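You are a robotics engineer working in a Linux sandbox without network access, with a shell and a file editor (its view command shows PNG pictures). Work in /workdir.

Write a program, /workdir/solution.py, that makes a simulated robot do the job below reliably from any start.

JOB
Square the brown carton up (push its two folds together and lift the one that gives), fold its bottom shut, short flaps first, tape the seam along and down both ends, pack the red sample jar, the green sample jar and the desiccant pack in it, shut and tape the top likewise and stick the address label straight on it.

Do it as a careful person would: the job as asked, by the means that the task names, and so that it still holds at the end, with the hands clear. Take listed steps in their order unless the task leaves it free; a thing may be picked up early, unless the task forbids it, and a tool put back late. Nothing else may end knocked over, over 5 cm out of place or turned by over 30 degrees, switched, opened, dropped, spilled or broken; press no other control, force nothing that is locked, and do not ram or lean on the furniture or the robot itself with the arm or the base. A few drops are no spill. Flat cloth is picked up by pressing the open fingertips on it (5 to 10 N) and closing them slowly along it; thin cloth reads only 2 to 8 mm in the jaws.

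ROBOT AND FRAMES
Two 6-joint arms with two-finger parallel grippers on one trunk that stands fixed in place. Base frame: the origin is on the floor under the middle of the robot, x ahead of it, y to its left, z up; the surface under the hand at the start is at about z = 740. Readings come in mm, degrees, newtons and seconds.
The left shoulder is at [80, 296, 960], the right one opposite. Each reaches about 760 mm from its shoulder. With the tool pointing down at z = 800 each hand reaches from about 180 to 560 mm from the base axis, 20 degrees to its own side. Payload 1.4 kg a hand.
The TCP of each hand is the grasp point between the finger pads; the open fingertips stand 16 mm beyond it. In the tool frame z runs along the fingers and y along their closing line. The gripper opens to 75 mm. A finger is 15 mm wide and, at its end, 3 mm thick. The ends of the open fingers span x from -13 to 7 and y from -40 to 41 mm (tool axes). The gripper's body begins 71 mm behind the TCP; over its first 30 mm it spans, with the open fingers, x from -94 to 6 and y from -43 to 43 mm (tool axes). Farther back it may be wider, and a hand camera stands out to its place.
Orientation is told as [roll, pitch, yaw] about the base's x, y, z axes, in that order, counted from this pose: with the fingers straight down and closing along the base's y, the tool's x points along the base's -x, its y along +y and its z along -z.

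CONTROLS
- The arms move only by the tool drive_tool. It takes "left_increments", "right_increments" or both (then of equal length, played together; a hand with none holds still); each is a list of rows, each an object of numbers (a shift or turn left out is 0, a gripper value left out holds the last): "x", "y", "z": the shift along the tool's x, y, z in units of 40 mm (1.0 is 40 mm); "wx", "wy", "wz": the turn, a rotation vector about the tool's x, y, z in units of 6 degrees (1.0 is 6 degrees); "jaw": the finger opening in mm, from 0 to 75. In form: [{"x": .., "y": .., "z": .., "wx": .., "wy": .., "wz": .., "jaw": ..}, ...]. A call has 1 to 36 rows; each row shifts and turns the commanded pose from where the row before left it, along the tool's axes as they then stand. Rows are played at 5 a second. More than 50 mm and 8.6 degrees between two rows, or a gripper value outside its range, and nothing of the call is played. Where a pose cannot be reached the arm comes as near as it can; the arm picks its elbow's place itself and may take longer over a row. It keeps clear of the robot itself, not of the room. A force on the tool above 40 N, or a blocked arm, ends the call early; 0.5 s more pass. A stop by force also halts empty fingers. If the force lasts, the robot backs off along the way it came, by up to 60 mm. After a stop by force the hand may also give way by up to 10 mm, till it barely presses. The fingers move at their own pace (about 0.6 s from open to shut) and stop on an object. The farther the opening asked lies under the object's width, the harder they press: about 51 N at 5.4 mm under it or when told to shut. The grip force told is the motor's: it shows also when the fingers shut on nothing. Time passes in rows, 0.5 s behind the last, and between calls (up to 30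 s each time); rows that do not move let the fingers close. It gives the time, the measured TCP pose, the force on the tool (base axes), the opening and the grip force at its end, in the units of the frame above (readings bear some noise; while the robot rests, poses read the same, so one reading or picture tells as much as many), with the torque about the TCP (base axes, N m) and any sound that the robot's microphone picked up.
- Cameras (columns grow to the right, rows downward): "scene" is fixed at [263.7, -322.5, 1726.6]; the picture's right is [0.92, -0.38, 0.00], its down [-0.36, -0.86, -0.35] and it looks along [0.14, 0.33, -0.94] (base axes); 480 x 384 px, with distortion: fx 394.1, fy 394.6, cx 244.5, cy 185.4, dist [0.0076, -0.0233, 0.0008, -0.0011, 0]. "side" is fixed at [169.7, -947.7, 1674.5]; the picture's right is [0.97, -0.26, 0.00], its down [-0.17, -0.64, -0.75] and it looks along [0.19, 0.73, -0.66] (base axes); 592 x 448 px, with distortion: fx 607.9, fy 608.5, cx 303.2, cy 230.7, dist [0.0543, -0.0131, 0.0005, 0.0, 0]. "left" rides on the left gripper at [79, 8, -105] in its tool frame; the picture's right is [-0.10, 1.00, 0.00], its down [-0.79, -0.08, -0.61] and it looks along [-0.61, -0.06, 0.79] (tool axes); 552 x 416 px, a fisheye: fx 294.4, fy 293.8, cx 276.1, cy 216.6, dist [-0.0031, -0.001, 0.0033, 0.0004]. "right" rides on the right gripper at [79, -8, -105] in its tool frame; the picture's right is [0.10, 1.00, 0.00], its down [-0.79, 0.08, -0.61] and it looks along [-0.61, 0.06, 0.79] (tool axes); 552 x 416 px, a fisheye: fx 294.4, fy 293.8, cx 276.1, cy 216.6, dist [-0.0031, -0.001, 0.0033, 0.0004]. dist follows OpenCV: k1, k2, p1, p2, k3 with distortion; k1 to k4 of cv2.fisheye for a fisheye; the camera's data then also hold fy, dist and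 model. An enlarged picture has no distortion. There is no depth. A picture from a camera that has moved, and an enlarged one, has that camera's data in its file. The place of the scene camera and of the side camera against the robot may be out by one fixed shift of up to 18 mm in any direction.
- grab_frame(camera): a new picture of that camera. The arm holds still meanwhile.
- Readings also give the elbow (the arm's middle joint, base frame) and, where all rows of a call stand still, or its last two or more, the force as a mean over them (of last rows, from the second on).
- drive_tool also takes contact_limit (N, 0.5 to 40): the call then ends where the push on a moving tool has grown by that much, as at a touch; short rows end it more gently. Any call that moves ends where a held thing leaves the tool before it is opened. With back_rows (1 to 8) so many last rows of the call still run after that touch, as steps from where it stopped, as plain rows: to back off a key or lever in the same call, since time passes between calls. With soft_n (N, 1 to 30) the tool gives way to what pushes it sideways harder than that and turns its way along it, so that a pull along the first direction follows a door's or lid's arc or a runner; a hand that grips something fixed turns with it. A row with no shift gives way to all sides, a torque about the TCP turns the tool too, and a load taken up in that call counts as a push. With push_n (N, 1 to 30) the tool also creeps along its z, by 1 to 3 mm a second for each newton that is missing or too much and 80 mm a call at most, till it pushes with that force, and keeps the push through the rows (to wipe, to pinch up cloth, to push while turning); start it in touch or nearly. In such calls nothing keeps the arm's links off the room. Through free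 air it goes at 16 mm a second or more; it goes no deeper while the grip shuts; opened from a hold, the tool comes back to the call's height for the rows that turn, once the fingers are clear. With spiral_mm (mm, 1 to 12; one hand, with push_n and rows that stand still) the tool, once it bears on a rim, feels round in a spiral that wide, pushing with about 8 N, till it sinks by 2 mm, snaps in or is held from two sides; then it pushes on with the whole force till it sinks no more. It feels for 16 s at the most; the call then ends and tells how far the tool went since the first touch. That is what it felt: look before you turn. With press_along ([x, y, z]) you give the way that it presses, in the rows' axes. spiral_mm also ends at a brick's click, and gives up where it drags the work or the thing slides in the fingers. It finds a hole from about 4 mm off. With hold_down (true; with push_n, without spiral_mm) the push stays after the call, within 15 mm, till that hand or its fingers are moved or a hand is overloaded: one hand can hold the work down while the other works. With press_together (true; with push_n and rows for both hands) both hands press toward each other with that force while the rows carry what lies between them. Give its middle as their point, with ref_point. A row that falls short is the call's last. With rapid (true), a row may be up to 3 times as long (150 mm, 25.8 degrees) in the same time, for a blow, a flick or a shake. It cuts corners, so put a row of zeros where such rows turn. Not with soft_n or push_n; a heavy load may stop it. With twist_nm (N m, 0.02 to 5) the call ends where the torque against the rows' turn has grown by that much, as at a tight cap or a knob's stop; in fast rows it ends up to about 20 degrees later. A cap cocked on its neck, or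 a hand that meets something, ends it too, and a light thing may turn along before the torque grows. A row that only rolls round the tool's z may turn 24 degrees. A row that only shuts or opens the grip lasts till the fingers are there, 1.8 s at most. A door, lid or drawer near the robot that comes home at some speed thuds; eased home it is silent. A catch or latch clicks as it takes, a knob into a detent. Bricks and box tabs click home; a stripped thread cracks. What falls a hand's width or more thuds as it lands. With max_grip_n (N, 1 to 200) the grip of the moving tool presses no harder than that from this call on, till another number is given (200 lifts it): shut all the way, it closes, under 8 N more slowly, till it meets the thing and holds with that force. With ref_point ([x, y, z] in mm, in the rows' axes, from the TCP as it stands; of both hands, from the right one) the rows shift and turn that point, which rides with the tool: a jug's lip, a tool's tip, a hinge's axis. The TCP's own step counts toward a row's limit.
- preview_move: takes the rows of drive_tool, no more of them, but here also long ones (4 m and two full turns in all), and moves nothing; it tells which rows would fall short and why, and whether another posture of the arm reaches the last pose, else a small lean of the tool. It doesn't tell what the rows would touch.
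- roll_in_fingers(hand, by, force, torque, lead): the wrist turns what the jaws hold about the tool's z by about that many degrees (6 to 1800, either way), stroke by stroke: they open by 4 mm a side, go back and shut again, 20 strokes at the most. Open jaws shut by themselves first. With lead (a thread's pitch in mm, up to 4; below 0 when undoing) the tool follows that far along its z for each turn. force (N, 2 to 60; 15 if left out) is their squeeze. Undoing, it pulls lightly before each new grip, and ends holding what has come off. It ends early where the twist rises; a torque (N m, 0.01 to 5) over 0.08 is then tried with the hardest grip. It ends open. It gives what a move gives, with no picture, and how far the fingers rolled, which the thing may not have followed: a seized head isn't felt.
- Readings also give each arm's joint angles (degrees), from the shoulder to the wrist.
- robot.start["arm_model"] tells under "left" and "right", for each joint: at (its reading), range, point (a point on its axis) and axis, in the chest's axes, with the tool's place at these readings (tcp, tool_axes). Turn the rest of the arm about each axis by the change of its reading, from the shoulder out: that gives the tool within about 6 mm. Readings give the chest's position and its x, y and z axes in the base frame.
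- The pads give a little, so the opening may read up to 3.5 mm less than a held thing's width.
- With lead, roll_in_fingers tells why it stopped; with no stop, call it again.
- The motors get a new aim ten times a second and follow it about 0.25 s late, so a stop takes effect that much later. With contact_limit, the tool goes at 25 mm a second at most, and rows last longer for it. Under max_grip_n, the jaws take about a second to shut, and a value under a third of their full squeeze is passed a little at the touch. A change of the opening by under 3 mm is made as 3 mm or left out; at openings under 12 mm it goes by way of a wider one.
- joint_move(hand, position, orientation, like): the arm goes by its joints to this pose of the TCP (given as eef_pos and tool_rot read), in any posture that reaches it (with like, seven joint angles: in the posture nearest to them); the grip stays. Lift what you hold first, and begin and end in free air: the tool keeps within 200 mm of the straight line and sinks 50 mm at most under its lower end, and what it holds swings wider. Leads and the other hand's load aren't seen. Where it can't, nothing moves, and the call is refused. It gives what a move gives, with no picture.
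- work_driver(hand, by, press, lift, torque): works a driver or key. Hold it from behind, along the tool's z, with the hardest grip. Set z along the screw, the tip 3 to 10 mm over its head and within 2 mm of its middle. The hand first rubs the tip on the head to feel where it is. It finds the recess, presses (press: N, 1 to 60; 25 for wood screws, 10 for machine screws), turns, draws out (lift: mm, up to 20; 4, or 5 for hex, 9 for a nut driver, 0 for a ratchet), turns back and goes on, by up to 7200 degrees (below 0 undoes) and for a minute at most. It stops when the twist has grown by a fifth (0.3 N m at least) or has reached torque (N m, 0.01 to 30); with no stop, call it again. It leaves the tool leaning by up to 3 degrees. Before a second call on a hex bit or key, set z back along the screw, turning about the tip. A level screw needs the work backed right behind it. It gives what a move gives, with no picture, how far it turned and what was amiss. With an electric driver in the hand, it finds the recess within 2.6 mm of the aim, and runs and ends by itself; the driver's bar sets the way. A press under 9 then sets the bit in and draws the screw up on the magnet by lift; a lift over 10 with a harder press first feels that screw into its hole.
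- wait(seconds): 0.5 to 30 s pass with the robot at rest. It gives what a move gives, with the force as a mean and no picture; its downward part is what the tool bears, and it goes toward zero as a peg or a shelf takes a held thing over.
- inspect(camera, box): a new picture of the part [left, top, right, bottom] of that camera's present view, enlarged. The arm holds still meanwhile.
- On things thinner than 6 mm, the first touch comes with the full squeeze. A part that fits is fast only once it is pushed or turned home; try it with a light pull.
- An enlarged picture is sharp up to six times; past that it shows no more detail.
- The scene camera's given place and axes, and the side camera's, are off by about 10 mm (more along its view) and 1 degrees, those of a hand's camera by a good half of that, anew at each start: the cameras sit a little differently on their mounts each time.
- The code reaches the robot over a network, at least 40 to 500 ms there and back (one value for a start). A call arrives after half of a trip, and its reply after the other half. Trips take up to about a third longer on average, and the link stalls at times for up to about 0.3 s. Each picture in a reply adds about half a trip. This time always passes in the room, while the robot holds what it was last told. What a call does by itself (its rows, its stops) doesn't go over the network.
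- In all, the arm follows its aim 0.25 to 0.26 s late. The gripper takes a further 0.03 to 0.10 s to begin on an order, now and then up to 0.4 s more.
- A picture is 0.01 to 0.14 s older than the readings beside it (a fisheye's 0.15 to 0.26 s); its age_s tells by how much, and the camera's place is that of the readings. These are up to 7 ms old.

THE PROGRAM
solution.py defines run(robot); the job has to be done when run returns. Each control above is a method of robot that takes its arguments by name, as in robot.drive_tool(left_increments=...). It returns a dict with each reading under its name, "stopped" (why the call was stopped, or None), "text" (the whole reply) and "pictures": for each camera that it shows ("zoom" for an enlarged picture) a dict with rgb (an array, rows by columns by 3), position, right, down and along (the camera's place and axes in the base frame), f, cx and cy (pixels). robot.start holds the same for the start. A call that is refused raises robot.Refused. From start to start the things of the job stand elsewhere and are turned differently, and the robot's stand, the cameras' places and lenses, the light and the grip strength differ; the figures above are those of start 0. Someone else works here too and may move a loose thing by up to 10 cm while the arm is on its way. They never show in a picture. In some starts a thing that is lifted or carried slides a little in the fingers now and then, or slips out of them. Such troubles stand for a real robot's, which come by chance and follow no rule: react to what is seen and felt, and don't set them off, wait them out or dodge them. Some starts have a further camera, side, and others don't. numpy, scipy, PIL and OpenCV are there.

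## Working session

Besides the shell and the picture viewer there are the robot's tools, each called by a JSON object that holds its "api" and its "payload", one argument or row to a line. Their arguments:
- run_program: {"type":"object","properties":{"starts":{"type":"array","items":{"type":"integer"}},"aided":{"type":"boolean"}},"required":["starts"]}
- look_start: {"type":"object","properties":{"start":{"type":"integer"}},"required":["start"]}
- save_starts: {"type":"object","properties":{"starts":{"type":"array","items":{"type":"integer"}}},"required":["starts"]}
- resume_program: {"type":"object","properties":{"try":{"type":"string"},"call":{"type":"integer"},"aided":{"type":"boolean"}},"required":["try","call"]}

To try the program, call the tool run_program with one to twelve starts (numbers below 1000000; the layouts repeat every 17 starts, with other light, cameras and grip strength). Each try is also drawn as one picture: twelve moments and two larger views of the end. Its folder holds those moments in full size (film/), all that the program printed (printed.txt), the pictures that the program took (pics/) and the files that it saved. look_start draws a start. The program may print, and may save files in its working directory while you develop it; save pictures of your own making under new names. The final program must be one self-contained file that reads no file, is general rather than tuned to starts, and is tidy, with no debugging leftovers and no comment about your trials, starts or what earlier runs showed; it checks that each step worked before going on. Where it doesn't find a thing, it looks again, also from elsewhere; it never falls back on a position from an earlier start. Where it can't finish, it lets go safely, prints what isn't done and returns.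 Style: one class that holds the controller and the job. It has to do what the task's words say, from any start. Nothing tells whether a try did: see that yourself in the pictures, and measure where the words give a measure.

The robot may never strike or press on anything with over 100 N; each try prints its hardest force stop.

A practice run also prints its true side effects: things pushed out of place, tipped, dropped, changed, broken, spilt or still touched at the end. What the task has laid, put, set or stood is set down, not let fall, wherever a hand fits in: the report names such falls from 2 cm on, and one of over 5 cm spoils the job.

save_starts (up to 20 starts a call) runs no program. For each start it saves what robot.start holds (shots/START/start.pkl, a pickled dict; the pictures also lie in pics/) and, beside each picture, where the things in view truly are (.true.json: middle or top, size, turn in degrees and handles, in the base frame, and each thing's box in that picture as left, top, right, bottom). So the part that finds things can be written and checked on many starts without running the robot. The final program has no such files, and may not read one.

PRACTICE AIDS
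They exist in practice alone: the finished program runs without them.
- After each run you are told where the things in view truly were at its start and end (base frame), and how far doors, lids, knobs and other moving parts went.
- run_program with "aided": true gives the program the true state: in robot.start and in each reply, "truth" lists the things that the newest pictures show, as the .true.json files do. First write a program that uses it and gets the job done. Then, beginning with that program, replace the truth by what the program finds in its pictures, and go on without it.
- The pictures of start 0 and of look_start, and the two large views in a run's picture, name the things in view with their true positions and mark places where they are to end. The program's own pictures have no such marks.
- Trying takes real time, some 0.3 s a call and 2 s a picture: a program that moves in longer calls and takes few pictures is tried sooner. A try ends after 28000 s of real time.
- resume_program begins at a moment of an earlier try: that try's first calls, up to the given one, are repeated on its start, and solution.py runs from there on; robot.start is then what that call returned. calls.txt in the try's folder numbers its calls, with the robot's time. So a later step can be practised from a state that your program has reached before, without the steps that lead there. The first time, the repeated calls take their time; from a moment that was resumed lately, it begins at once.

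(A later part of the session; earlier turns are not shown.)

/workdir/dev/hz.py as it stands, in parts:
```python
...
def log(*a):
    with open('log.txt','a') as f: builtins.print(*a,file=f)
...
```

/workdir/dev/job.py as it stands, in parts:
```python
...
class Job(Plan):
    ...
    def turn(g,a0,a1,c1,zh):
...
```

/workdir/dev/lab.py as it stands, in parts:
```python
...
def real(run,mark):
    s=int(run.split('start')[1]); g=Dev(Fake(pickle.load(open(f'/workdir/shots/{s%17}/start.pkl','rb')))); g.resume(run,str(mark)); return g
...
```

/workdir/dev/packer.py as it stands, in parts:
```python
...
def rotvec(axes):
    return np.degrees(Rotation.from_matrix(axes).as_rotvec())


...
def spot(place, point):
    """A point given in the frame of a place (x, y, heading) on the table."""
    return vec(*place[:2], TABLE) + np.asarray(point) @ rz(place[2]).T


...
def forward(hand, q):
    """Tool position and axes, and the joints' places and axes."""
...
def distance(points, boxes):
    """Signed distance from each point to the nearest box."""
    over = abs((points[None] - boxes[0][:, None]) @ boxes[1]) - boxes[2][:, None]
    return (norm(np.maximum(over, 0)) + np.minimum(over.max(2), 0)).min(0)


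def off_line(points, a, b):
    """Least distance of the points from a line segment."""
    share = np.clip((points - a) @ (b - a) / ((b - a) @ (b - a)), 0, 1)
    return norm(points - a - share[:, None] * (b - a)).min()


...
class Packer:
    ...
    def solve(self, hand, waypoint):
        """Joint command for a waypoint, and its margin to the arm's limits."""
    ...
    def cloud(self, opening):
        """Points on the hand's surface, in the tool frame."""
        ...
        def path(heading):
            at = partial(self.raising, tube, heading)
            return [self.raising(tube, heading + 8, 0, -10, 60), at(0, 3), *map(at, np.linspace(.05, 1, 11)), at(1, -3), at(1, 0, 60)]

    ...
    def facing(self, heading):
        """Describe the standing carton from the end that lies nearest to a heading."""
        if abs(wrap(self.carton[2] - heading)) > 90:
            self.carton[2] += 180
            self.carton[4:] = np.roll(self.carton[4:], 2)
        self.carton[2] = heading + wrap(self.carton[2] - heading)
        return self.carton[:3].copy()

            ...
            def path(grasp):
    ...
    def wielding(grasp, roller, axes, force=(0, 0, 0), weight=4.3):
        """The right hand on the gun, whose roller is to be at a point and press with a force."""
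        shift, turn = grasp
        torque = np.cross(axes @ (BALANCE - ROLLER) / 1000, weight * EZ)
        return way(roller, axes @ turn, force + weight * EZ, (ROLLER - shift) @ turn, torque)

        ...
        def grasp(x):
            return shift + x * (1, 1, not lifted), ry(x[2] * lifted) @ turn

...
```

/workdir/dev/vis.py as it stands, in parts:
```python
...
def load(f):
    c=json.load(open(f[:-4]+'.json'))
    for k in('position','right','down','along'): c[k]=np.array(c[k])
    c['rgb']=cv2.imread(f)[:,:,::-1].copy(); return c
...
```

```bash
cd /workdir; sed -n 1,330p src/c_see.py
```

```text
    # ---- cameras

    def shoot(self, name, centre=None, radius=0):
        """A new picture as log brightness and two log colour ratios; enlarged about a point if given."""
        if centre is None:
            reply = self.robot.grab_frame(camera=name)
        else:
            camera = self.view(self.given[name] | {'name': name})
            middle, size = project(camera, centre), vec(*camera['size'])
            half = np.minimum(radius * camera['f'] / norm(centre - camera['position']) * size / size[1], size / 2)
            middle = np.clip(middle, half, size - half)
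            reply = self.robot.inspect(camera=name, box=np.r_[middle - half, middle + half].round().astype(int).tolist())
        picture = reply['pictures'][name if centre is None else 'zoom']
        return self.develop(picture, name, self.joints(name) if name in HANDS else None)

    @staticmethod
    def develop(picture, name, joints):
        red, green, blue = np.log(cv2.GaussianBlur(picture['rgb'].astype(np.float32), (0, 0), .7) + 4).transpose(2, 0, 1)
        light, warm, green = (red + green + blue) / 3, red - blue, green - (red + blue) / 2
        grey = (abs(warm) < .3) & (abs(green) < .2) & (light > np.percentile(light, 40))
        light, warm, green = (image - np.median(image[grey]) for image in (light, warm, green))
        hues = {'card': ramp(warm, .25, .45) * ramp(warm, 1.05, .85) * ramp(green, -.2, -.1),
                'orange': ramp(warm, .85, 1.1) * ramp(green, -.25, -.1),
                'red': ramp(warm, .5, .8) * ramp(green, -.15, -.3),
                'green': ramp(green, .15, .3),
                'blue': ramp(warm, -.3, -.55) * ramp(light, -1.4, -1.1),
                'dark': ramp(light, -1.1, -1.4),
                'bare': ramp(abs(warm), .45, .25) * ramp(abs(green), .25, .15) * ramp(light, -.85, -.6)}
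        evidence = [image - hues['bare'] * (.1 if hue in GOODS else 1) for hue, image in hues.items()]
        return picture | {'name': name, 'joints': joints, 'light': light, 'warm': warm, 'hues': hues,
                          'evidence': np.array(evidence, np.float32)}

    def view(self, picture):
        """The picture with its camera where the calibration says that it truly is."""
        name, position = picture['name'], vec(*picture['position'])
        axes = np.c_[picture['right'], picture['down'], picture['along']]
        if name in HANDS:
            read, true = forward(name, picture['joints']), self.pose(name, picture['joints'])
            turn = true[1] @ read[1].T
            position, axes = true[0] + turn @ (position - read[0]), turn @ axes
        mount = self.mount[name]
        return picture | {'position': position + axes @ mount[:3], 'axes': axes @ turned(mount[3:])}

    @staticmethod
    def rim(boxes, spacing):
        """Points along the boards' long edges: board, place and direction in the board's frame."""
        index, places, directions = [], [], []
        for i, half in enumerate(boxes[2]):
            for axis in (0, 2):
                count = int(2 * half[axis] / spacing)
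                for face, end in ((1, 1), (1, -1), (-1, 1), (-1, -1)):
                    place = np.full((count, 3), float(end))
                    place[:, axis], place[:, 1] = (np.arange(count) + .5) / count * 2 - 1, face
                    index.append(np.full(count, i))
                    places.append(place * half)
                    directions.append(np.tile(np.eye(3)[axis], (count, 1)))
        return map(np.concatenate, (index, places, directions))

    @staticmethod
    def spots(boxes, index, places):
        return boxes[0][index] + np.einsum('nij,nj->ni', boxes[1][index], places)

    def outline(self, camera, boxes, spacing=10):
        """Points of the boards' silhouette, their pixels and their outward normals."""
        index, places, directions = self.rim(boxes, spacing)
        points = self.spots(boxes, index, places)
        directions = np.einsum('nij,nj->ni', boxes[1][index], directions)
        rays = points - camera['position']
        out = np.cross(rays / norm(rays)[:, None], directions)
        keep = (norm(out) > .25) & (rays @ camera['axes'][:, 2] > .3 * norm(rays))
        out *= (np.sign((out * (points - boxes[0][index])).sum(1)) / np.maximum(norm(out), 1e-6))[:, None]
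        for beyond in (.3, 4):
            keep &= np.isinf(cast(boxes, camera['position'], rays + out * beyond)[0])
        pixels = project(camera, points)
        normals = (project(camera, points + directions) - pixels)[:, ::-1] * (1, -1)
        normals *= (np.sign((normals * (project(camera, points + out) - pixels)).sum(1)) / (norm(normals) + 1e-9))[:, None]
        return index[keep], places[keep], pixels[keep], normals[keep]

    @staticmethod
    def border(camera, pixels, normals, reach):
        """How far along each normal card gives way to grey; nan where it does not."""
        t = np.arange(-reach - 5, reach + 5.1, .5)
        lines = pixels[:, None] + normals[:, None] * t[:, None]
        warm, light = sample(camera['warm'], lines), sample(camera['light'], lines)
        inside = warm[(warm > .35) & (warm < 1)]
        if len(inside) < 20:
            return np.full(len(pixels), np.nan)
        warm = warm / np.median(inside)
        lit = light > np.nanpercentile(light[:, -6:], 70) - .85
        k = np.arange(9, len(t) - 10)
        edge = ((warm[:, k] > .5) & (warm[:, k + 1] <= .5) & (abs(warm[:, k - 8] - 1.1) < .45) & (warm[:, k + 9] < .33)
                & lit[:, k + 6] & lit[:, k + 9])
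        i, j = np.arange(len(pixels)), k[np.where(edge, abs(t[k]), np.inf).argmin(1)]
        return np.where(edge.any(1), t[j] + .5 * (warm[i, j] - .5) / (warm[i, j] - warm[i, j + 1] + 1e-9), np.nan)

    def track(self, scene, prior, sigma, reaches=(30, 16, 8, 4, 3)):
        """Fit x so that the silhouettes of scene(x), a list of (camera, boxes), lie on the pictures'
        edges.  Returns x and for each picture the share of its silhouette that agrees."""
        x, sigma = vec(*prior), vec(*sigma)

        def misses(x):
            return [((project(camera, self.spots(boxes, index, places)) - pixels) * normals).sum(1)
                    for (camera, boxes), (index, places, pixels, normals) in zip(scene(x), matches)]

        for reach in reaches:
            matches, counts = [], []
            for camera, boxes in scene(x):
                index, places, pixels, normals = self.outline(camera, boxes)
                shift = self.border(camera, pixels, normals, reach)
                found = np.isfinite(shift)
                matches.append([a[found] for a in (index, places, pixels + normals * shift[:, None], normals)])
                counts.append(max(len(found), 1))
            miss = np.concatenate(misses(x))
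            slope = np.array([np.concatenate(misses(x + .01 * e)) - miss for e in np.diag(sigma)]).T / .01
            change = np.zeros(len(x))
            for scale in np.geomspace(reach, max(reach / 5, .8), 6):
                weight = (1 + ((miss + slope @ change) / scale) ** 2) ** -2 / max(scale, 1.5) ** 2
                change = -np.linalg.solve(slope.T @ (slope * weight[:, None]) + np.eye(len(x)),
                                          slope.T @ (weight * miss) + (x - prior) / sigma)
            x = x + change * sigma
        return x, vec(*[(abs(miss) < 2).sum() / count for miss, count in zip(misses(x), counts)])

    @staticmethod
    def overlap(camera, solids):
        """How many pixels of their own hue, less those of bare table, some convex solids cover.
        Each solid is (hue, corner points)."""
        canvas = np.zeros(camera['light'].shape, np.uint8)
        for hue, points in sorted(solids, key=lambda solid: -norm(solid[1].mean(0) - camera['position'])):
            hull = cv2.convexHull((project(camera, points) * 16).astype(np.int32))
            cv2.fillConvexPoly(canvas, hull, 1 + list(camera['hues']).index(hue), shift=4)
        return sum(cv2.sumElems(cv2.copyTo(camera['evidence'][k], (canvas == k + 1).view(np.uint8)))[0]
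                   for k, hue in enumerate(camera['hues']) if hue in dict(solids))

    @staticmethod
    def overhead(camera, centre, half, height, scale):
        """The picture's hues redrawn on a level plane, with x down the rows and y along the columns."""
        x, y = (centre[k] + scale * np.arange(-int(half[k] / scale), int(half[k] / scale) + 1) for k in (0, 1))
        points = np.stack(np.broadcast_arrays(x[:, None], y[None], height), -1)
        pixels = project(camera, points)
        light, warm = sample(camera['light'], pixels), sample(camera['warm'], pixels)
        grey = (abs(warm) < .15) & (light > -.7)
        light = light - (np.median(light[grey]) if grey.any() else 0)
        hues = {name: sample(image, pixels) for name, image in camera['hues'].items()}
        hues['white'] = ramp(light, .08, .22) * ramp(abs(warm), .4, .25)
        hues['grey'] = ramp(light, -.45, -.7) * ramp(warm, .4, .25)
        return points, {name: np.nan_to_num(image).astype(np.float32) for name, image in hues.items()}

    def match(self, camera, centre, half, height, parts, headings, scale=1.5, without=()):
        """Best place and heading of a flat template, and its score of at most 1.  Each part is
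        (colour, weight, x, y, half length, half width); a half width of None makes a disc."""
        points, colours = self.overhead(camera, centre, half, height, scale)
        for boxes in without:
            hidden = np.isfinite(cast(boxes, camera['position'], points.reshape(-1, 3) - camera['position'])[0])
            colours = {name: image * ~hidden.reshape(image.shape) for name, image in colours.items()}
        size = int(max(np.hypot(abs(p[2]) + p[4], abs(p[3]) + (p[5] or p[4])) for p in parts) / scale) + 1
        u, v = np.mgrid[-size:size + 1, -size:size + 1] * scale

        def score(heading):
            c, s = cs(heading)
            kernels = {part[0]: 0 for part in parts}
            for colour, weight, x, y, length, width in parts:
                a, b = c * u + s * v - x, c * v - s * u - y
                depth = length - np.hypot(a, b) if width is None else np.minimum(length - abs(a), width - abs(b))
                kernels[colour] += weight * ramp(depth, -scale / 2, scale / 2).astype(np.float32)
            total = sum(cv2.filter2D(colours[name], -1, kernel, borderType=cv2.BORDER_CONSTANT)
                        for name, kernel in kernels.items())
            total = cv2.GaussianBlur(total, (0, 0), 1.5) / sum(np.maximum(k, 0).sum() for k in kernels.values())
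            return total.max(), heading, points[np.unravel_index(total.argmax(), total.shape)][:2]

        best = max(map(score, headings), key=lambda result: result[0])
        if len(headings) > 1:
            step = headings[1] - headings[0]
            best = max(map(score, best[1] + step * np.linspace(-.8, .8, 9)), key=lambda result: result[0])
        return vec(*best[2], best[1]), best[0]

    # ---- finding things

    def boards(self, state):
        """The carton at (x, y, heading, shear, four flap angles).  Lying, it rests on its front wall with
        its top toward the heading, and the flaps are the bottom's; standing, the seam runs along the
        heading, and the flaps are the upper ones."""
        x, y, heading, shear, *flaps = (*state, 2, 0, 0, 0, 0) if len(state) == 3 else state
        if self.stance == LYING:
            centre, axes = vec(x, y, TABLE + CARD + 80 * cs(shear)[1]), rz(heading) @ np.c_[EY, EZ, EX]
            return panels(centre, axes, shear, (flaps, [0] * 4))
        if self.stance == ON_END:
            return panels(vec(x, y, TABLE + 118.4), rz(heading) @ ry(90), shear, ([0] * 4, [90] * 4))
        under = [90 * (self.stance == UPRIGHT)] * 4
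        return panels(vec(x, y, TABLE + HINGE[self.stance] - 50.5), rz(heading), shear, (under, flaps))

    def cover(self, cameras, state):
        solids = [('card', points) for points in corners(self.boards(state))]
        return sum(self.overlap(camera, solids) for camera in cameras)

    def hunt(self, cameras, state):
        """The state with the place that fits best, should the carton have been shifted."""
        def score(place):
            stray = norm((place - state[:3]) * (1, 1, 2))
            return self.cover(cameras, np.r_[place, state[3:]]) * (1 - .02 * stray / (stray + 50))

        fits = [climb(score, state[:3] + (0, 0, turn), (40, 40, 16), 4) for turn in (0, 50, -50)]
        return np.r_[max(fits, key=lambda fit: fit[1])[0], state[3:]]

    def shut(self):
        return (self.carton[4:] == 90).all()

    def expect(self, place=None, shear=None, flaps=None):
        """Change what is believed of the carton."""
        for part, value in ((slice(0, 3), place), (3, shear), (slice(4, 8), flaps)):
            if value is not None:
                self.carton[part] = value
        self.things['carton'] = self.boards(self.carton)

    def contrast(self, cameras, state, k):
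        """How well the free edge of one flap lies on edges in the pictures."""
        boards = self.boards(state)
        centre, axes, half = (part[3 * k + 2 - (self.stance == LYING)] for part in boards)
        points = centre + (np.c_[np.linspace(-.92, .92, 24), np.zeros(24), np.ones(24)] * half) @ axes.T
        total = 0
        for camera in cameras:
            rays = points - camera['position']
            out = np.cross(rays, axes[:, 0])
            out *= (np.sign(out @ axes[:, 2]) / norm(out))[:, None]
            pixels = project(camera, points + out * vec(-5, -3, 0, 3, 5)[:, None, None])
            light, warm = sample(camera['light'], pixels), sample(camera['warm'], pixels)
            step = sum(abs(image[:2].mean(0) - image[3:].mean(0)) for image in (light, warm / 2))
            flutes = abs(np.gradient(light[2])) - abs(np.gradient(light[0])) / 2 - abs(np.gradient(light[4])) / 2
            value = (np.minimum(step, .3) + np.clip(2 * flutes, 0, .3)) * ramp(warm[:3].max(0), .2, .4)
            seen = (cast(boards, camera['position'], rays)[0] > 1 - 7 / norm(rays)) & np.isfinite(value)
            total += np.where(seen, value, .1).mean()
        return total

    def fit_flaps(self, cameras, state, angles):
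        """The state with each flap at the angle that fits the pictures best."""
        for k in (0, 2, 1, 3):
            trials = np.tile(state, (len(angles), 1))
            trials[:, 4 + k] = angles
            state = max(trials, key=lambda x: self.contrast(cameras, x, k) - abs(x - state).sum() / 600)
        return state

    def measure(self, cameras):
        """Fit the carton's stance, place, shear and flaps to some pictures."""
        guesses = []
        for self.stance, state in filter(None, (self.rival, (self.stance, self.carton))):
            state = self.hunt(cameras[:1], state)
            guesses.append((self.cover(cameras, state), self.stance, state))
        _, self.stance, self.carton = max(guesses, key=lambda guess: guess[0])
        self.rival = next((guess[1:] for guess in guesses if guess[2] is not self.carton), None)
        flaps = self.carton[4:]
        body = climb(lambda x: self.cover(cameras, np.r_[x, flaps]), self.carton[:4], (12, 12, 6, 24), 4)[0]

        def scene(x):
            boards = self.boards(x[:8])
            return [(camera | {'axes': camera['axes'] @ turned([*slip, 0])}, boards)
                    for camera, slip in zip(cameras, x[8:].reshape(3, 2))]

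        x, sigma = np.r_[body, flaps], [8, 8, 4, 5] + [.01 if self.shut() else 3] * 4 + [.03, .03] + [.15] * 4
        for reaches in ((10, 6, 3), (5, 3)):
            x = self.track(scene, np.r_[x[:8], np.zeros(6)], sigma, reaches)[0]
            if self.stance != LYING and not self.shut():
                x[:8] = self.fit_flaps([camera for camera, boards in scene(x)], x[:8], np.arange(-20, 121, 2.5))
        x, shares = self.track(scene, x, sigma, (3,))
        require(shares.max() > .4 and shares.mean() > .3, 'the carton is not seen as expected')
        self.expect(x[:3], x[3], flaps if self.shut() else x[4:8])
        self.rival = None

    def locate(self):
        """Look at the carton with the scene camera and both hands."""
        self.park()
        pictures = [self.shoot('scene', spot(self.carton, (0, 0, 80)), 310), *map(self.shoot, HANDS)]
        self.cameras = [self.view(picture) for picture in pictures]
        self.measure(self.cameras)

    def glance(self, *hands):
        """Make sure, from the waiting hands, that the carton has not been moved."""
        cameras = [self.view(self.shoot(hand)) for hand in hands]
        found = self.hunt(cameras, self.carton)
        if norm((found - self.carton)[:3] * (1, 1, 2)) > 19 and self.cover(cameras, found) > 1.04 * self.cover(cameras, self.carton):
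            self.expect(found[:3])
            raise RuntimeError('the carton has been moved')

    def search_flat(self, camera):
        """Rough place of the flat carton."""
        parts = [('card', 2, 0, 0, 130, 195), ('card', -1, 0, 0, 150, 215)]
        place, score = self.match(camera, (480, -150), (380, 480), TABLE + 8, parts, range(-90, 90, 5), 4)
        require(score > .5, 'the flat carton is not in view')
        return self.track(lambda x: [(camera, self.boards(x))], place, (20, 20, 5), (12, 6, 3))[0]

    @staticmethod
    def wrong_way_round(cameras, place):
        """The dark slots between the flat carton's upper flaps belong to the left of its middle."""
        lines = np.array([[[(x, side + y, 8) for y in (-10, 0, 10)] for side in (35, -35)] for x in (-120, -100, -80, 80, 100, 120)])
        return np.nansum([sample(camera['light'], project(camera, spot(place, lines))) @ (1, -2, 1) @ (1, -1) for camera in cameras]) < 0

    def vantage_points(self, hand, place, count):
        """Widely differing postures from which a hand's camera sees the flat carton."""
        centre, found = vec(*place[:2], TABLE), []
        other = self.body(OTHER[hand])
        corners = centre + np.array([(x, y, 0) for x in (-130, 130) for y in (-195, 195)]) @ rz(place[2]).T
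        for _ in range(20000):
            heading, pitch, roll, away, nod = self.random.uniform((0, 0, 0, 330, 5), (360, 55, 360, 470, 18))
            lens = aim(heading, pitch, roll)
            eye = centre - lens[:, 2] * away
            lens = lens @ ry(-nod)
            seen = (corners - eye) @ lens
            if (abs(np.degrees(np.arctan2(seen[:, :2], seen[:, 2:]))) > (38, 48)).any():
                continue
            waypoint = way(eye, lens @ ry(37.7), at=LENS)
            q, margin = self.solve(hand, waypoint)
            if margin > 8:
                body = self.body(hand, q=q, opening=0)
                if min(*self.gaps(body, self.things.values()), self.apart(body, other)) > 40:
                    found.append((q, waypoint))
            if len(found) == 150:
                break
        chosen = found[:1]
        while len(chosen) < count:
            chosen.append(max(found, key=lambda a: min(norm(a[0] - b[0]) for b in chosen)))
        return [waypoint for q, waypoint in sorted(chosen, key=lambda a: a[0][5])]

    def adjust(self, pictures, place):
        """Fit joint offsets, camera mounts and the flat carton's place to the pictures."""
        def scene(x):
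            self.offset = {LEFT: x[3:9], RIGHT: x[9:15]}
            self.mount = {LEFT: x[15:21], RIGHT: x[21:27], 'scene': x[27:33]}
            self.base = {hand: (SHOULDER[hand] + x[33:36] * SIDE[hand] + x[36] * EZ, turned([*x[37:], 0]))
                         for hand in HANDS}
            boxes = self.boards(x[:3])
            return [(self.view(picture), boxes) for picture in pictures]
```

```bash
cd /workdir; cat > /tmp/a.py <<'E'
import sys,os,glob,re; sys.path.insert(0,"/workdir/dev")
from lab import *
for r in sorted(glob.glob('runs/09[23]*')):
    L=open(r+'/log.txt').read().split('\n'); run=r[5:]
    ms=[l.split()[0][1:] for l in L if l.endswith('-> tape')]
    ends=[int(l.split()[0][1:]) for l in L if ' -> ' in l]
    for m in ms:
        nxt=min([e for e in ends if e>int(m)],default=None)
        if nxt is None or nxt-int(m)<25: continue
        bad=any('SHORT' in l and int(m)<int(l.split()[0][1:])<nxt for l in L)
        seen=[int(l.split()[0][1:]) for l in L if ' seen ' in l and l[0]=='#' and int(m)<=int(l.split()[0][1:])<nxt and 'TROUBLE' not in l]
        try: g=real(run,max(seen)); grasp=real(run,nxt).grasp
        except Exception as e: print(run,m,e); continue
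        place,top=g.facing(TAPING),HINGE[g.stance]+CARD; turn=rz(place[2])
        def roller(x,z,lean,push=0,weight=0): return g.wielding(grasp,spot(place,(x,0,top+z)),turn@rx(90)@rz(lean-90),turn@(push,0,-weight))
        q=g.solve(RIGHT,roller(-131,-55,58,5.5))[0]; p,R,pl,_=forward(RIGHT,q)
        print(run,m,g.stance,'BAD' if bad else '   ',place.round(),'elbow',pl[2].round(),'wrist',pl[3].round(),'neck',pl[4].round(),'tcp',p.round(), q.round(), 'pole',round(np.hypot(pl[3][0]+55,pl[3][1])),round(np.hypot(pl[4][0]+55,pl[4][1])))
E
python3 /tmp/a.py
```

```text
(no output)
```

```bash
cd /workdir; sed -i "s/ms=\[l.split()\[0\]\[1:\] for l in L if l.endswith('-> tape')\]/ms=[l.split()[0][1:] for l in L if l.strip().endswith('-> tape')]/; s#glob.glob('runs/09\[23\]\*')#glob.glob('/workdir/runs/09[23]*')#; s/run=r\[5:\]/run=os.path.basename(r)/" /tmp/a.py; python3 /tmp/a.py
```

```text
092_start11 183 inverted     [ 449. -135.  -31.] elbow [  58. -355. 1213.] wrist [  67. -138. 1084.] neck [  70.  -67. 1065.] tcp [ 228.  -17. 1019.] [ 87. -16. 151. -29. 145. -49.] pole 184 142
092_start11 408 upright     [ 454. -136.  -34.] elbow [  65. -246. 1222.] wrist [  75. -119. 1004.] neck [ 81. -48. 983.] tcp [241.  -6. 936.] [ 85.   8. 156. -57. 146. -49.] pole 176 144
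092_start13 215 inverted     [ 450. -132.  -33.] elbow [  60. -341. 1217.] wrist [  61. -124. 1088.] neck [  61.  -52. 1069.] tcp [ 222.   -8. 1030.] [ 90. -13. 148. -30. 150. -52.] pole 169 127
092_start13 465 upright     [ 453. -140.  -35.] elbow [  61. -256. 1223.] wrist [  63. -114. 1014.] neck [ 65. -44. 992.] tcp [228.  -9. 951.] [ 89.   5. 154. -52. 152. -50.] pole 165 128
092_start14 171 inverted     [ 450. -140.  -32.] elbow [  57. -356. 1213.] wrist [  67. -138. 1086.] neck [  71.  -68. 1061.] tcp [ 230.  -24. 1014.] [ 87. -17. 151. -24. 146. -52.] pole 185 143
092_start14 412 upright     [ 454. -143.  -33.] elbow [  63. -262. 1223.] wrist [  71. -135. 1006.] neck [ 76. -65. 981.] tcp [236. -25. 933.] [ 86.   4. 159. -54. 146. -52.] pole 184 146
092_start15 184 inverted     [ 444. -136.  -32.] elbow [  59. -351. 1214.] wrist [  62. -134. 1085.] neck [  62.  -64. 1061.] tcp [ 223.  -20. 1017.] [ 89. -16. 150. -25. 148. -52.] pole 178 134
092_start15 465 upright     [ 446. -139.  -35.] elbow [  61. -251. 1222.] wrist [  65. -121. 1006.] neck [ 67. -51. 981.] tcp [230. -15. 937.] [ 88.   6. 156. -53. 150. -52.] pole 170 133
092_start16 201 inverted     [ 445. -140.  -32.] elbow [  63. -355. 1213.] wrist [  52. -133. 1093.] neck [  49.  -64. 1068.] tcp [ 209.  -16. 1025.] [ 93. -16. 149. -22. 150. -52.] pole 171 122
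092_start16 427 upright     [ 443. -142.  -33.] elbow [  58. -269. 1224.] wrist [  50. -128. 1015.] neck [ 46. -59. 989.] tcp [206. -13. 945.] [ 93.   2. 157. -49. 151. -52.] pole 166 117
092_start6 198 inverted     [ 448. -139.  -31.] elbow [  59. -354. 1213.] wrist [  64. -136. 1087.] neck [  66.  -66. 1062.] tcp [ 225.  -23. 1016.] [ 89. -16. 150. -25. 148. -51.] pole 181 138
092_start6 440 upright     [ 448. -142.  -34.] elbow [  61. -258. 1223.] wrist [  63. -121. 1011.] neck [ 64. -53. 982.] tcp [227. -23. 935.] [ 89.   5. 156. -47. 152. -48.] pole 169 131
093_start17 172 inverted     [ 447. -137.  -30.] elbow [  62. -367. 1209.] wrist [  56. -140. 1099.] neck [  54.  -69. 1077.] tcp [ 211.  -15. 1030.] [ 91. -19. 149. -22. 148. -47.] pole 178 129
093_start17 402 upright     [ 449. -140.  -34.] elbow [  60. -268. 1224.] wrist [  58. -121. 1019.] neck [ 57. -51. 995.] tcp [217.  -5. 949.] [ 91.   3. 156. -50. 150. -46.] pole 166 123
093_start17 455 upright BAD [ 460. -151.  -33.] elbow [  61. -283. 1224.] wrist [  65. -145. 1013.] neck [ 67. -74. 994.] tcp [224. -20. 950.] [ 88.  -1. 161. -56. 145. -49.] pole 188 142
093_start17 503 upright BAD [ 464. -136.  -33.] elbow [  62. -265. 1224.] wrist [  69. -122. 1015.] neck [ 73. -51. 996.] tcp [232.  -2. 951.] [ 87.   3. 156. -54. 145. -49.] pole 174 138
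093_start20 202 inverted     [ 448. -136.  -33.] elbow [  60. -344. 1216.] wrist [  59. -124. 1092.] neck [  59.  -54. 1068.] tcp [ 219.   -9. 1027.] [ 90. -14. 147. -25. 149. -55.] pole 169 126
093_start20 433 upright     [ 451. -140.  -35.] elbow [  60. -255. 1223.] wrist [  60. -100. 1024.] neck [ 60. -33. 992.] tcp [224.  -7. 948.] [ 90.   5. 150. -40. 154. -50.] pole 152 120
093_start21 171 inverted     [ 447. -131.  -32.] elbow [  59. -349. 1215.] wrist [  64. -133. 1085.] neck [  66.  -62. 1063.] tcp [ 225.  -13. 1021.] [ 89. -15. 150. -27. 146. -56.] pole 178 136
093_start21 382 upright     [ 456. -135.  -33.] elbow [  63. -256. 1223.] wrist [  71. -128. 1006.] neck [ 75. -57. 985.] tcp [235. -11. 943.] [ 86.   5. 158. -57. 145. -57.] pole 180 142
093_start22 218 inverted     [ 448. -136.  -31.] elbow [  58. -360. 1212.] wrist [  66. -140. 1089.] neck [  69.  -69. 1067.] tcp [ 228.  -21. 1021.] [ 88. -18. 150. -25. 146. -52.] pole 185 141
093_start22 443 upright     [ 454. -138.  -33.] elbow [  63. -260. 1223.] wrist [  71. -122. 1012.] neck [ 76. -53. 987.] tcp [237. -16. 940.] [ 86.   4. 156. -51. 148. -50.] pole 176 141
093_start24 201 inverted     [ 445. -161.  -31.] elbow [  56. -384. 1203.] wrist [  67. -161. 1084.] neck [  70.  -91. 1060.] tcp [ 230.  -47. 1015.] [ 87. -23. 155. -22. 146. -55.] pole 202 155
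093_start24 442 upright     [ 451. -157.  -34.] elbow [  62. -267. 1224.] wrist [  72. -136. 1008.] neck [ 78. -68. 981.] tcp [240. -35. 936.] [ 86.   3. 160. -51. 148. -54.] pole 187 149
093_start24 495 upright     [ 466. -158.  -36.] elbow [  67. -255. 1223.] wrist [  87. -123. 1009.] neck [ 97. -54. 982.] tcp [261. -30. 936.] [ 81.   6. 156. -50. 146. -54.] pole 188 162
093_start27 186 inverted     [ 447. -133.  -31.] elbow [  59. -359. 1212.] wrist [  62. -138. 1090.] neck [  63.  -67. 1070.] tcp [ 224.  -20. 1033.] [ 89. -17. 150. -26. 148. -60.] pole 181 135
093_start27 416 upright     [ 454. -134.  -32.] elbow [  61. -268. 1224.] wrist [  64. -115. 1023.] neck [ 65. -46. 995.] tcp [230. -16. 955.] [ 89.   3. 154. -44. 152. -56.] pole 165 129
093_start29 248 inverted     [ 448. -137.  -33.] elbow [  58. -342. 1217.] wrist [  68. -124. 1091.] neck [  71.  -54. 1067.] tcp [ 232.  -13. 1022.] [ 87. -14. 147. -25. 148. -52.] pole 174 137
093_start29 479 upright     [ 450. -144.  -34.] elbow [  62. -266. 1224.] wrist [  68. -124. 1015.] neck [ 71. -55. 989.] tcp [232. -17. 943.] [ 87.   3. 156. -49. 149. -51.] pole 175 137
```

```bash
cd /workdir; python3 - <<'E'
s=open('/tmp/a.py').read()
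i=s.index("        print(run,m,g.stance,")
s=s[:i]+"""        if g.stance==INVERTED: continue
        C=p+g.cloud(22)@R.T; d=distance(C,STAND); k=d.argmin()
        own=[round(off_line(P,pl[0]-100*EZ,pl[0])) for P in (C,pl[3:4],pl[4:5])]+[round(off_line(P,pl[1],pl[2])) for P in (C,pl[3:4],pl[4:5])]
        print(run,m,'BAD' if bad else '   ','stand',round(d.min()),g.cloud(22)[k],C[k].round(),'own',own,'cam',(p+R@LENS).round(),grasp[0],rotvec(grasp[1]@REVERSED[1].T))
"""
open('/tmp/a.py','w').write(s)
E
python3 /tmp/a.py; awk '/^#4[0-6][0-9]/' runs/093_start17/log.txt | cut -c1-200 | grep -v " r tip\| l tip" | head -30; grep -h "   tape \[" runs/093_start17/log.txt runs/093_start24/log.txt
```

```text
092_start11 408     stand 33 [  95.   22. -125.] [ 159. -135.  893.] own [189, 187, 253, 175, 154, 227] cam [ 178. -120.  917.] [36.5 -1.9  5.3] [0.  0.9 0. ]
092_start13 465     stand 47 [ 95.  22. -95.] [ 170. -123.  905.] own [178, 193, 258, 162, 160, 232] cam [ 162. -121.  933.] [33.1 -0.2  6.2] [0. 0. 0.]
092_start14 412     stand 41 [  6.  48. -71.] [161. -52. 901.] own [171, 172, 236, 157, 142, 213] cam [ 176. -141.  926.] [36.5 -0.8 11.9] [ 0.  -0.2 -0. ]
092_start15 465     stand 43 [  6.  48. -71.] [155. -40. 903.] own [175, 185, 250, 159, 153, 225] cam [ 167. -130.  928.] [32.  -1.7 10.3] [-0.   1.4 -0. ]
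092_start16 427     stand 46 [ -67.3   23.3 -170. ] [ 26. -36. 975.] own [165, 181, 243, 150, 150, 220] cam [ 150. -131.  937.] [29.4  1.7  8.4] [ 0. -0. -0.]
092_start6 440     stand 40 [ 95.  22. -95.] [ 168. -140.  899.] own [166, 186, 248, 151, 154, 224] cam [ 160. -135.  927.] [33.9  0.  12.8] [ 0.  -1.5  0. ]
093_start17 402     stand 42 [ 95.  22. -95.] [ 163. -121.  901.] own [176, 188, 252, 160, 156, 227] cam [ 156. -120.  930.] [32.  -2.6  8.8] [ 0.  -0.3 -0. ]
093_start17 455 BAD stand 42 [ 95.  22. -95.] [ 176. -137.  899.] own [170, 163, 229, 155, 135, 207] cam [ 169. -137.  927.] [33.1 -2.6 10. ] [-0.  1.  0.]
093_start17 503 BAD stand 45 [  95.   22. -125.] [ 154. -132.  905.] own [188, 186, 252, 172, 154, 227] cam [ 173. -117.  929.] [32.8 -2.6  8.1] [ 0.   0.1 -0. ]
093_start20 433     stand 54 [  6.  48. -71.] [149. -31. 914.] own [179, 210, 269, 161, 173, 243] cam [ 156. -119.  945.] [34.6  1.1 10.6] [ 0.  -3.7 -0. ]
093_start21 382     stand 48 [  6.  48. -71.] [163. -41. 908.] own [184, 178, 244, 168, 147, 220] cam [ 180. -130.  934.] [32.  3. 10.] [ 0.   0.6 -0. ]
093_start22 443     stand 46 [ 95.  22. -95.] [ 181. -134.  901.] own [178, 186, 249, 162, 154, 225] cam [ 173. -131.  929.] [39.5  0.6  7.8] [ 0.  -1.9 -0. ]
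093_start24 442     stand 43 [  6.  48. -71.] [166. -62. 903.] own [164, 171, 234, 151, 142, 212] cam [ 177. -150.  933.] [32.   0.9  7.5] [ 0.  -0.3  0. ]
093_start24 495     stand 49 [   6.   48. -101.] [158. -64. 909.] own [180, 186, 249, 166, 154, 225] cam [ 192. -142.  933.] [34.2  0.2  7.5] [-0.  -1.5 -0. ]
093_start27 416     stand 60 [  6.  48. -71.] [156. -44. 920.] own [173, 196, 256, 157, 162, 232] cam [ 165. -131.  955.] [31.6  1.5 12.5] [ 0.  -3.6 -0. ]
093_start29 479     stand 50 [ 95.  22. -95.] [ 177. -136.  907.] own [174, 184, 247, 159, 153, 224] cam [ 170. -133.  934.] [32.4  0.6  6.6] [ 0.  -0.8 -0. ]
#402 seen [ 449 -140  -34   90   50   95   53   85] | btf=48 ftf=47 ltf=87 rtf=87 rw=90 [ 448.7 -140.4  145.7] z=792 tilt=90?
#402 t=888 -> tape
#417 SOUND heard: rip
#418 SOUND heard: rip
#420 SOUND heard: rip
#421 probe tape:1489 bbf=90 btf=90 fbf=90 ftf=90 lbf=90 ltf=90 rtf=90 rw=90 [ 448.7 -139.4  145.7] z=792 tilt=90?
#422 SOUND heard: rip
#425 SOUND heard: rip, rip, rip, rip, rip
#429 probe tape:1499 bbf=90 btf=90 fbf=90 ftf=90 lbf=90 ltf=90 rtf=90 rw=90 [ 452.2 -145.9  147.7] z=792 tilt=90?
#430 SOUND heard: snap, rip
#431 probe tape:1501 bbf=90 btf=90 fbf=90 ftf=90 lbf=90 ltf=90 rtf=90 rw=90 [ 452.2 -146.4  147.7] z=792 tilt=90?
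#432 SOUND heard: rip
#433 probe tape:1503 bbf=90 btf=90 fbf=90 ftf=90 lbf=90 ltf=90 rtf=90 rw=90 [ 452.7 -146.4  147.7] z=792 tilt=90?
#435 probe tape:1505 bbf=90 btf=90 fbf=90 ftf=90 lbf=90 ltf=90 rtf=90 rw=90 [ 453.7 -146.9  147.7] z=792 tilt=90?
#437 probe tape:1507 bbf=90 btf=90 fbf=90 ftf=90 lbf=90 ltf=90 rtf=90 rw=90 [ 453.7 -146.9  147.7] z=792 tilt=90?
#440 SOUND heard: snap
#449 seen [ 460 -152  -33   90   90   90   90   90] | btf=90 ftf=90 rtf=90 rw=90 [ 460.1 -151.9  147.7] z=792 tilt=90?
#449 t=1015 -> inspect_tape
#455 seen [ 460 -151  -33   91   90   90   90   90] | btf=90 ftf=90 rtf=90 rw=90 [ 460.1 -151.9  147.7] z=792 tilt=90?
#455 t=1026 -> tape
   tape [39 37 36 38]
   tape [92 91 93 92]
   tape [70 67 70 67 67 68 66 67 65 69 66 64 64 63 65 64 66 66 67]
   tape [31 28 33 34]
   tape [-1 -1  0  1]
   tape [38 34 35 35]
   tape [89 89 88 88]
   tape [74 73 73 71 70 70 68 70 68 72 73 74 73 73 74 73 72 72 72]
   tape [33 33 33 34]
   tape [ 0 -1 -1  0]
   tape [29 28 30 29]
   tape [-2 -1 -1  1]
```

```bash
cd /workdir; cat > /tmp/b.py <<'E'
import sys,os,glob,re; sys.path.insert(0,"/workdir/dev")
from lab import *
import pickle
for m in ('trouble485','trouble544'):
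    d,n,t=pickle.load(open(f'/workdir/runs/093_start17/at_{m}.pkl','rb')); q=d['command'][RIGHT]; p,R,pl,_=forward(RIGHT,q)
    print(q,p,pl[2:5].round(),p+R@LENS,d['grasp'][0],d['carton'][:3],d['offset'][RIGHT]); print(d['reading']['text'][:700])
E
python3 /tmp/b.py; grep -A3 "probe tape:1501\|probe tape:1503" runs/093_start17/log.txt | cut -c1-170
```

```text
[ 90.   21.  163.9 -80.7 140.2 -44.8] [207.6  -2.4 888.5] [[  60. -185. 1206.]
 [  60. -147.  957.]
 [  60.  -75.  939.]] [ 162.6 -122.7  861.2] [33.1 -2.6 10. ] [ 459.9 -151.2  -32.6] [ 0.3 -0.4  1.7  2.4  2.  -3.3]
time_s: 1117.7
left_eef_pos: [476.6, -123.3, 853.9]
left_tool_rot: [-55.6, -30.3, -21.7]
left_ft_force: [-2.2, 4.9, 21.9]
left_torque: [-0.2, 0.09, 0.04]
left_grip_width: 0.0
left_gripper_force: 39.6
left_joint angles: [32.5, 61.9, 0.0, 58.5, 17.9, 40.8, 14.3]
left_elbow: [272.9, 163.9, 1085.1]
right_eef_pos: [207.5, -2.2, 888.4]
right_tool_rot: [-79.1, -33.7, 122.9]
right_ft_force: [-4.2, 0.8, 2.8]
right_torque: [0.13, 0.46, 0.09]
right_grip_width: 22.0
right_gripper_force: 51.5
right_joint angles: [90.0, 21.0, 0.0, 163.9, -80.7, 140.2, -44.8]
right_elbow: [60.0, -185.1, 1207.0]
right hand out of reach, approached as far as the arm can: row 7 (row 7: the arm would meet the robot's body; sho
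[ 88.4  24.  158.1 -78.4 140.1 -45.8] [216.8  18.9 887.3] [[  64. -173. 1201.]
 [  65. -122.  954.]
 [  67.  -50.  937.]] [ 169.2 -100.5  860. ] [32.8 -2.6  8.1] [ 464.1 -135.9  -33.1] [ 0.3 -0.4  1.7  2.4  2.  -3.3]
time_s: 1274.5
left_eef_pos: [476.9, -109.8, 853.0]
left_tool_rot: [-56.0, -30.2, -22.1]
left_ft_force: [0.6, 4.1, 22.7]
left_torque: [-0.12, 0.11, 0.03]
left_grip_width: 0.0
left_gripper_force: 37.1
left_joint angles: [31.2, 60.8, 0.0, 60.6, 18.3, 39.2, 12.4]
left_elbow: [274.1, 170.1, 1089.2]
right_eef_pos: [216.7, 19.0, 887.4]
right_tool_rot: [-79.6, -33.2, 121.7]
right_ft_force: [-4.8, 0.2, 2.2]
right_torque: [0.04, 0.5, -0.02]
right_grip_width: 22.0
right_gripper_force: 51.1
right_joint angles: [88.4, 24.0, 0.0, 158.1, -78.4, 140.1, -45.8]
right_elbow: [64.1, -173.0, 1201.1]
right hand out of reach, approached as far as the arm can: row 8 (row 8: the arm would meet the robot's body; sho
#201 probe tape:1501 bbf=90 fbf=90 lbf=90 rbf=90 rw=88 [ 445.7 -137.3  -30.3] z=871 tilt=90
#201  l tip=[ 439.4 -124.3  925.6] e=[3.2 1.9 2.1] er=[ 0.2 -0.4  0.4] F=[-1.7  1.1 12.5] w=0.0
#201  r tip=[ 214.1    8.1 1045.6] e=[-0.3 -2.4  0.8] er=[-1.1 -0.4 -0.7] F=[-5.5  4.4 -1.7] w=22.0
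   roller,centre,handle [-127.9   -5.9  -14.4] [-217.    -3.2  107.2] [-304.6   -1.7  144.6] z axis [-0. -1.  0.]
--
#203 probe tape:1503 bbf=90 fbf=90 lbf=90 rbf=90 rw=88 [ 445.7 -137.3  -30.3] z=871 tilt=90
#203  l tip=[ 439.7 -124.5  925.8] e=[3.4 1.7 2.3] er=[ 0.1 -0.5  0.4] F=[-2.   0.7 12.1] w=0.0
#203  r tip=[ 210.7   11.  1004.1] e=[ 2.4 -3.1  5.9] er=[ 0.2  0.1 -0.7] F=[-3.5  2.8 -0.6] w=22.0
   roller,centre,handle [-127.9   -2.9  -51.1] [-221.    -2.1   67.5] [-309.8   -1.2  102. ] z axis [-0. -1. -0.]
--
#431 probe tape:1501 bbf=90 btf=90 fbf=90 ftf=90 lbf=90 ltf=90 rtf=90 rw=90 [ 452.2 -146.4  147.7] z=792 tilt=90?
#431  l tip=[ 455.1 -139.3  848.5] e=[16.1 -9.8 55.7] er=[-6.9 -2.2 -0.7] F=[-1.5  3.5 19.7] w=0.0
#431  r tip=[226.3   6.4 912.5] e=[  3.9 -13.1  -1.4] er=[-3.9 -1.6 -2. ] F=[-3.3  3.3 -5.5] w=22.0
   roller,centre,handle [-112.   -19.5  -64.9] [-206.5  -11.5   52.4] [-295.6   -7.    85.6] z axis [-0. -1.  0.]
--
#433 probe tape:1503 bbf=90 btf=90 fbf=90 ftf=90 lbf=90 ltf=90 rtf=90 rw=90 [ 452.7 -146.4  147.7] z=792 tilt=90?
#433  l tip=[ 455.1 -139.3  848.5] e=[16.1 -9.8 55.7] er=[-6.9 -2.2 -0.7] F=[-0.6  4.3 21.4] w=0.0
#433  r tip=[220.3  10.1 875.6] e=[  3.8 -13.3   8. ] er=[-2.1 -2.5 -2.4] F=[-4.4 -0.9  2.3] w=22.0
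   roller,centre,handle [-113.   -16.4  -94.7] [-213.   -11.6   18. ] [-303.6   -7.7   47.1] z axis [-0. -1.  0.]
--
#484 probe tape:1501 bbf=90 btf=90 fbf=90 ftf=90 lbf=90 ltf=90 rtf=90 rw=90 [ 465.6 -154.   146.7] z=792 tilt=90?
#484  l tip=[ 468.6 -151.   849. ] e=[ 19.  -10.1  65.7] er=[-8.  -3.1 -1.1] F=[-3.3  5.3 22.2] w=0.0
#484  r tip=[232.5 -10.1 901.8] e=[  2.5 -12.9  -1.8] er=[-3.5 -1.6 -1.9] F=[-2.3  1.6 -3.7] w=22.0
   roller,centre,handle [-114.1  -19.6  -76. ] [-208.   -12.1   41.7] [-297.    -7.9   75.3] z axis [-0. -1.  0.]
--
#543 probe tape:1501 bbf=90 btf=90 fbf=90 ftf=90 lbf=90 ltf=90 rtf=90 rw=90 [ 471.2 -139.5  146.7] z=792 tilt=90?
#543  l tip=[ 467.6 -137.9  848.4] e=[ 13.9 -12.4  66. ] er=[-8.2 -2.4 -1.4] F=[-1.4  5.1 22. ] w=0.0
#543  r tip=[242.1  10.8 899.4] e=[  5.4 -10.9  -3.3] er=[-3.5 -1.6 -2.2] F=[-3.1  2.4 -2.3] w=22.0
   roller,centre,handle [-112.7  -17.1  -78.5] [-206.5   -9.2   39.3] [-295.5   -4.5   73. ] z axis [-0. -1.  0.]
```

```bash
cd /workdir; cat > /tmp/b.py <<'E'
import sys,os,glob,re; sys.path.insert(0,"/workdir/dev")
import numpy as np
np.set_printoptions(precision=0,suppress=True,linewidth=200)
num=lambda s:np.array([float(x) for x in s.split()])
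for r in sorted(glob.glob(sys.argv[1])):
    L=open(r+'/log.txt').read().split('\n'); seen=None; P=[]
    for i,l in enumerate(L):
        if ' seen [' in l and '|' in l: seen=num(re.search(r'seen \[(.*?)\]',l).group(1))
        if 'probe tape' in l:
            t=re.search(r'\[(.*?)\] z=(\d+)',l); ro=next(x for x in L[i+1:i+5] if 'roller' in x); ro=num(re.search(r'\[(.*?)\]',ro).group(1)); d=num(t.group(1))[:2]-seen[:2]; a=np.radians(seen[2]); a=a if abs(seen[2])<90 else a+np.pi
            d=np.array([d@(np.cos(a),np.sin(a)),d@(-np.sin(a),np.cos(a))]); ln=int(re.search(r'tape:(\d+)',l).group(1))
            if P and ln<=P[-1][0]: P=[]
            P.append((ln,ro,d))
            if len(P)==3: print(os.path.basename(r),l.split()[0],t.group(2),'far top',P[0][1],'box',P[0][2],'| off',P[1][1],'| wall',ro,'box',d,'err',round(ro[0]-d[0]+130.4))
E
python3 /tmp/b.py '/workdir/runs/09[023]*'
```

```text
090_start7 #232 871 far top [97. -2.  8.] box [-1.  2.] | off [-149.    4.  -11.] | wall [-128.   -1.   -7.] box [-0.  3.] err 3
090_start7 #285 871 far top [99. -2.  6.] box [0. 2.] | off [-150.    3.  -13.] | wall [-125.   -4.  -10.] box [1. 2.] err 4
090_start7 #501 792 far top [94. -4.  5.] box [-2.  1.] | off [-149.    3.  -15.] | wall [-129.    2.  -11.] box [-2.  1.] err 3
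090_start8 #221 871 far top [102.  -1.   6.] box [-1. -0.] | off [-148.    2.  -18.] | wall [-130.    1.  -17.] box [-0.  0.] err 0
090_start8 #450 792 far top [102.  -2.   5.] box [ 0. -0.] | off [-145.    3.  -22.] | wall [-129.    0.  -24.] box [ 0. -0.] err 1
090_start9 #222 871 far top [103.  -0.  11.] box [-4.  1.] | off [-148.    3.  -14.] | wall [-131.    2.  -13.] box [-4.  1.] err 4
090_start9 #496 792 far top [99. -2.  9.] box [-2.  3.] | off [-149.    4.  -17.] | wall [-129.    0.  -14.] box [-2.  3.] err 3
092_start11 #223 871 far top [102.   1.   8.] box [-3.  1.] | off [-148.    4.  -17.] | wall [-128.   -1.  -16.] box [-3.  1.] err 5
092_start11 #437 792 far top [102.   2.   8.] box [-2.  1.] | off [-149.    5.  -19.] | wall [-129.   -0.  -19.] box [-2.  1.] err 3
092_start13 #255 871 far top [103.  -1.   8.] box [-1. -2.] | off [-146.    1.  -17.] | wall [-126.   -4.  -18.] box [-1. -1.] err 5
092_start13 #494 792 far top [98. -4.  5.] box [ 1. -2.] | off [-144.    4.  -19.] | wall [-127.   -3.  -20.] box [ 1. -2.] err 3
092_start14 #211 871 far top [104.  -3.  11.] box [-4.  1.] | off [-148.    0.  -12.] | wall [-132.    0.  -10.] box [-4.  1.] err 2
092_start14 #441 792 far top [101.  -9.  10.] box [-1.  1.] | off [-147.   -0.  -11.] | wall [-131.   -3.  -10.] box [-1.  0.] err 1
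092_start15 #224 871 far top [102.  -3.   8.] box [-1. -1.] | off [-148.    0.  -15.] | wall [-129.    0.  -15.] box [-1. -0.] err 2
092_start15 #494 792 far top [101.  -0.  10.] box [-1.  0.] | off [-150.    1.  -17.] | wall [-132.    0.  -16.] box [-1.  0.] err -1
092_start16 #241 871 far top [100.  -2.   8.] box [-3.  2.] | off [-148.    2.  -15.] | wall [-130.   -3.  -13.] box [-3.  1.] err 4
092_start16 #456 792 far top [94. -5.  5.] box [-2. -0.] | off [-150.    2.  -18.] | wall [-123.   -8.  -16.] box [ 0. -0.] err 7
092_start6 #238 871 far top [102.  -1.   8.] box [-3. -0.] | off [-148.    1.  -14.] | wall [-132.    2.  -14.] box [-2.  1.] err 1
092_start6 #469 792 far top [99. -5.  7.] box [-1.  1.] | off [-150.    1.  -14.] | wall [-131.   -2.  -15.] box [-1.  0.] err 1
093_start17 #201 871 far top [103.   0.   8.] box [-1. -0.] | off [-147.    0.  -15.] | wall [-128.   -6.  -14.] box [-1. -1.] err 3
093_start17 #431 792 far top [94. -5.  6.] box [-1.  0.] | off [-149.   -1.  -71.] | wall [-112.  -20.  -65.] box [ 6. -4.] err 12
093_start17 #484 792 far top [94. -6.  4.] box [3. 0.] | off [-150.   -3.  -82.] | wall [-114.  -20.  -76.] box [6. 1.] err 10
093_start17 #543 792 far top [98. -3.  5.] box [4. 1.] | off [-149.    1.  -84.] | wall [-113.  -17.  -78.] box [8. 1.] err 10
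093_start20 #231 871 far top [104.   3.  12.] box [ 0. -0.] | off [-147.    3.  -12.] | wall [-128.   -2.  -12.] box [ 1. -0.] err 2
093_start20 #462 792 far top [100.   2.  11.] box [-0.  1.] | off [-148.    3.  -14.] | wall [-130.   -2.  -16.] box [0. 0.] err 0
093_start21 #211 871 far top [103.  -3.   8.] box [-0. -0.] | off [-147.   -1.  -15.] | wall [-128.   -4.  -13.] box [0. 0.] err 2
093_start21 #411 792 far top [99. -7.  5.] box [ 0. -1.] | off [-148.    0.  -17.] | wall [-127.   -6.  -18.] box [ 0. -1.] err 4
093_start22 #258 871 far top [101.  -2.   8.] box [-0.  0.] | off [-146.    1.  -14.] | wall [-128.   -1.  -13.] box [-0.  0.] err 3
093_start22 #472 792 far top [101.  -6.   7.] box [-1. -1.] | off [-146.   -0.  -15.] | wall [-128.   -4.  -17.] box [-1. -1.] err 3
093_start24 #241 871 far top [97.  0.  9.] box [-4.  4.] | off [-151.    4.  -14.] | wall [-133.    2.  -13.] box [-4.  4.] err 1
093_start24 #471 792 far top [91. -3.  8.] box [-1.  2.] | off [-154.    5.  -54.] | wall [-118.  -11.  -46.] box [6. 5.] err 7
093_start24 #525 792 far top [91. -2.  8.] box [-0.  1.] | off [-157.    5.  -74.] | wall [-117.  -15.  -64.] box [8. 1.] err 6
093_start27 #215 871 far top [98. -4.  5.] box [-2. -0.] | off [-147.    2.  -17.] | wall [-129.   -2.  -18.] box [-2. -2.] err 4
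093_start27 #445 792 far top [96. -3.  4.] box [-0. -1.] | off [-150.    1.  -21.] | wall [-128.   -6.  -21.] box [-0. -1.] err 3
093_start29 #277 871 far top [99. -3.  8.] box [-2. -1.] | off [-146.    1.  -14.] | wall [-131.    0.  -14.] box [-2. -2.] err 2
093_start29 #508 792 far top [97. -6.  6.] box [-1. -0.] | off [-149.    1.  -17.] | wall [-130.   -4.  -16.] box [-1. -0.] err 1
```

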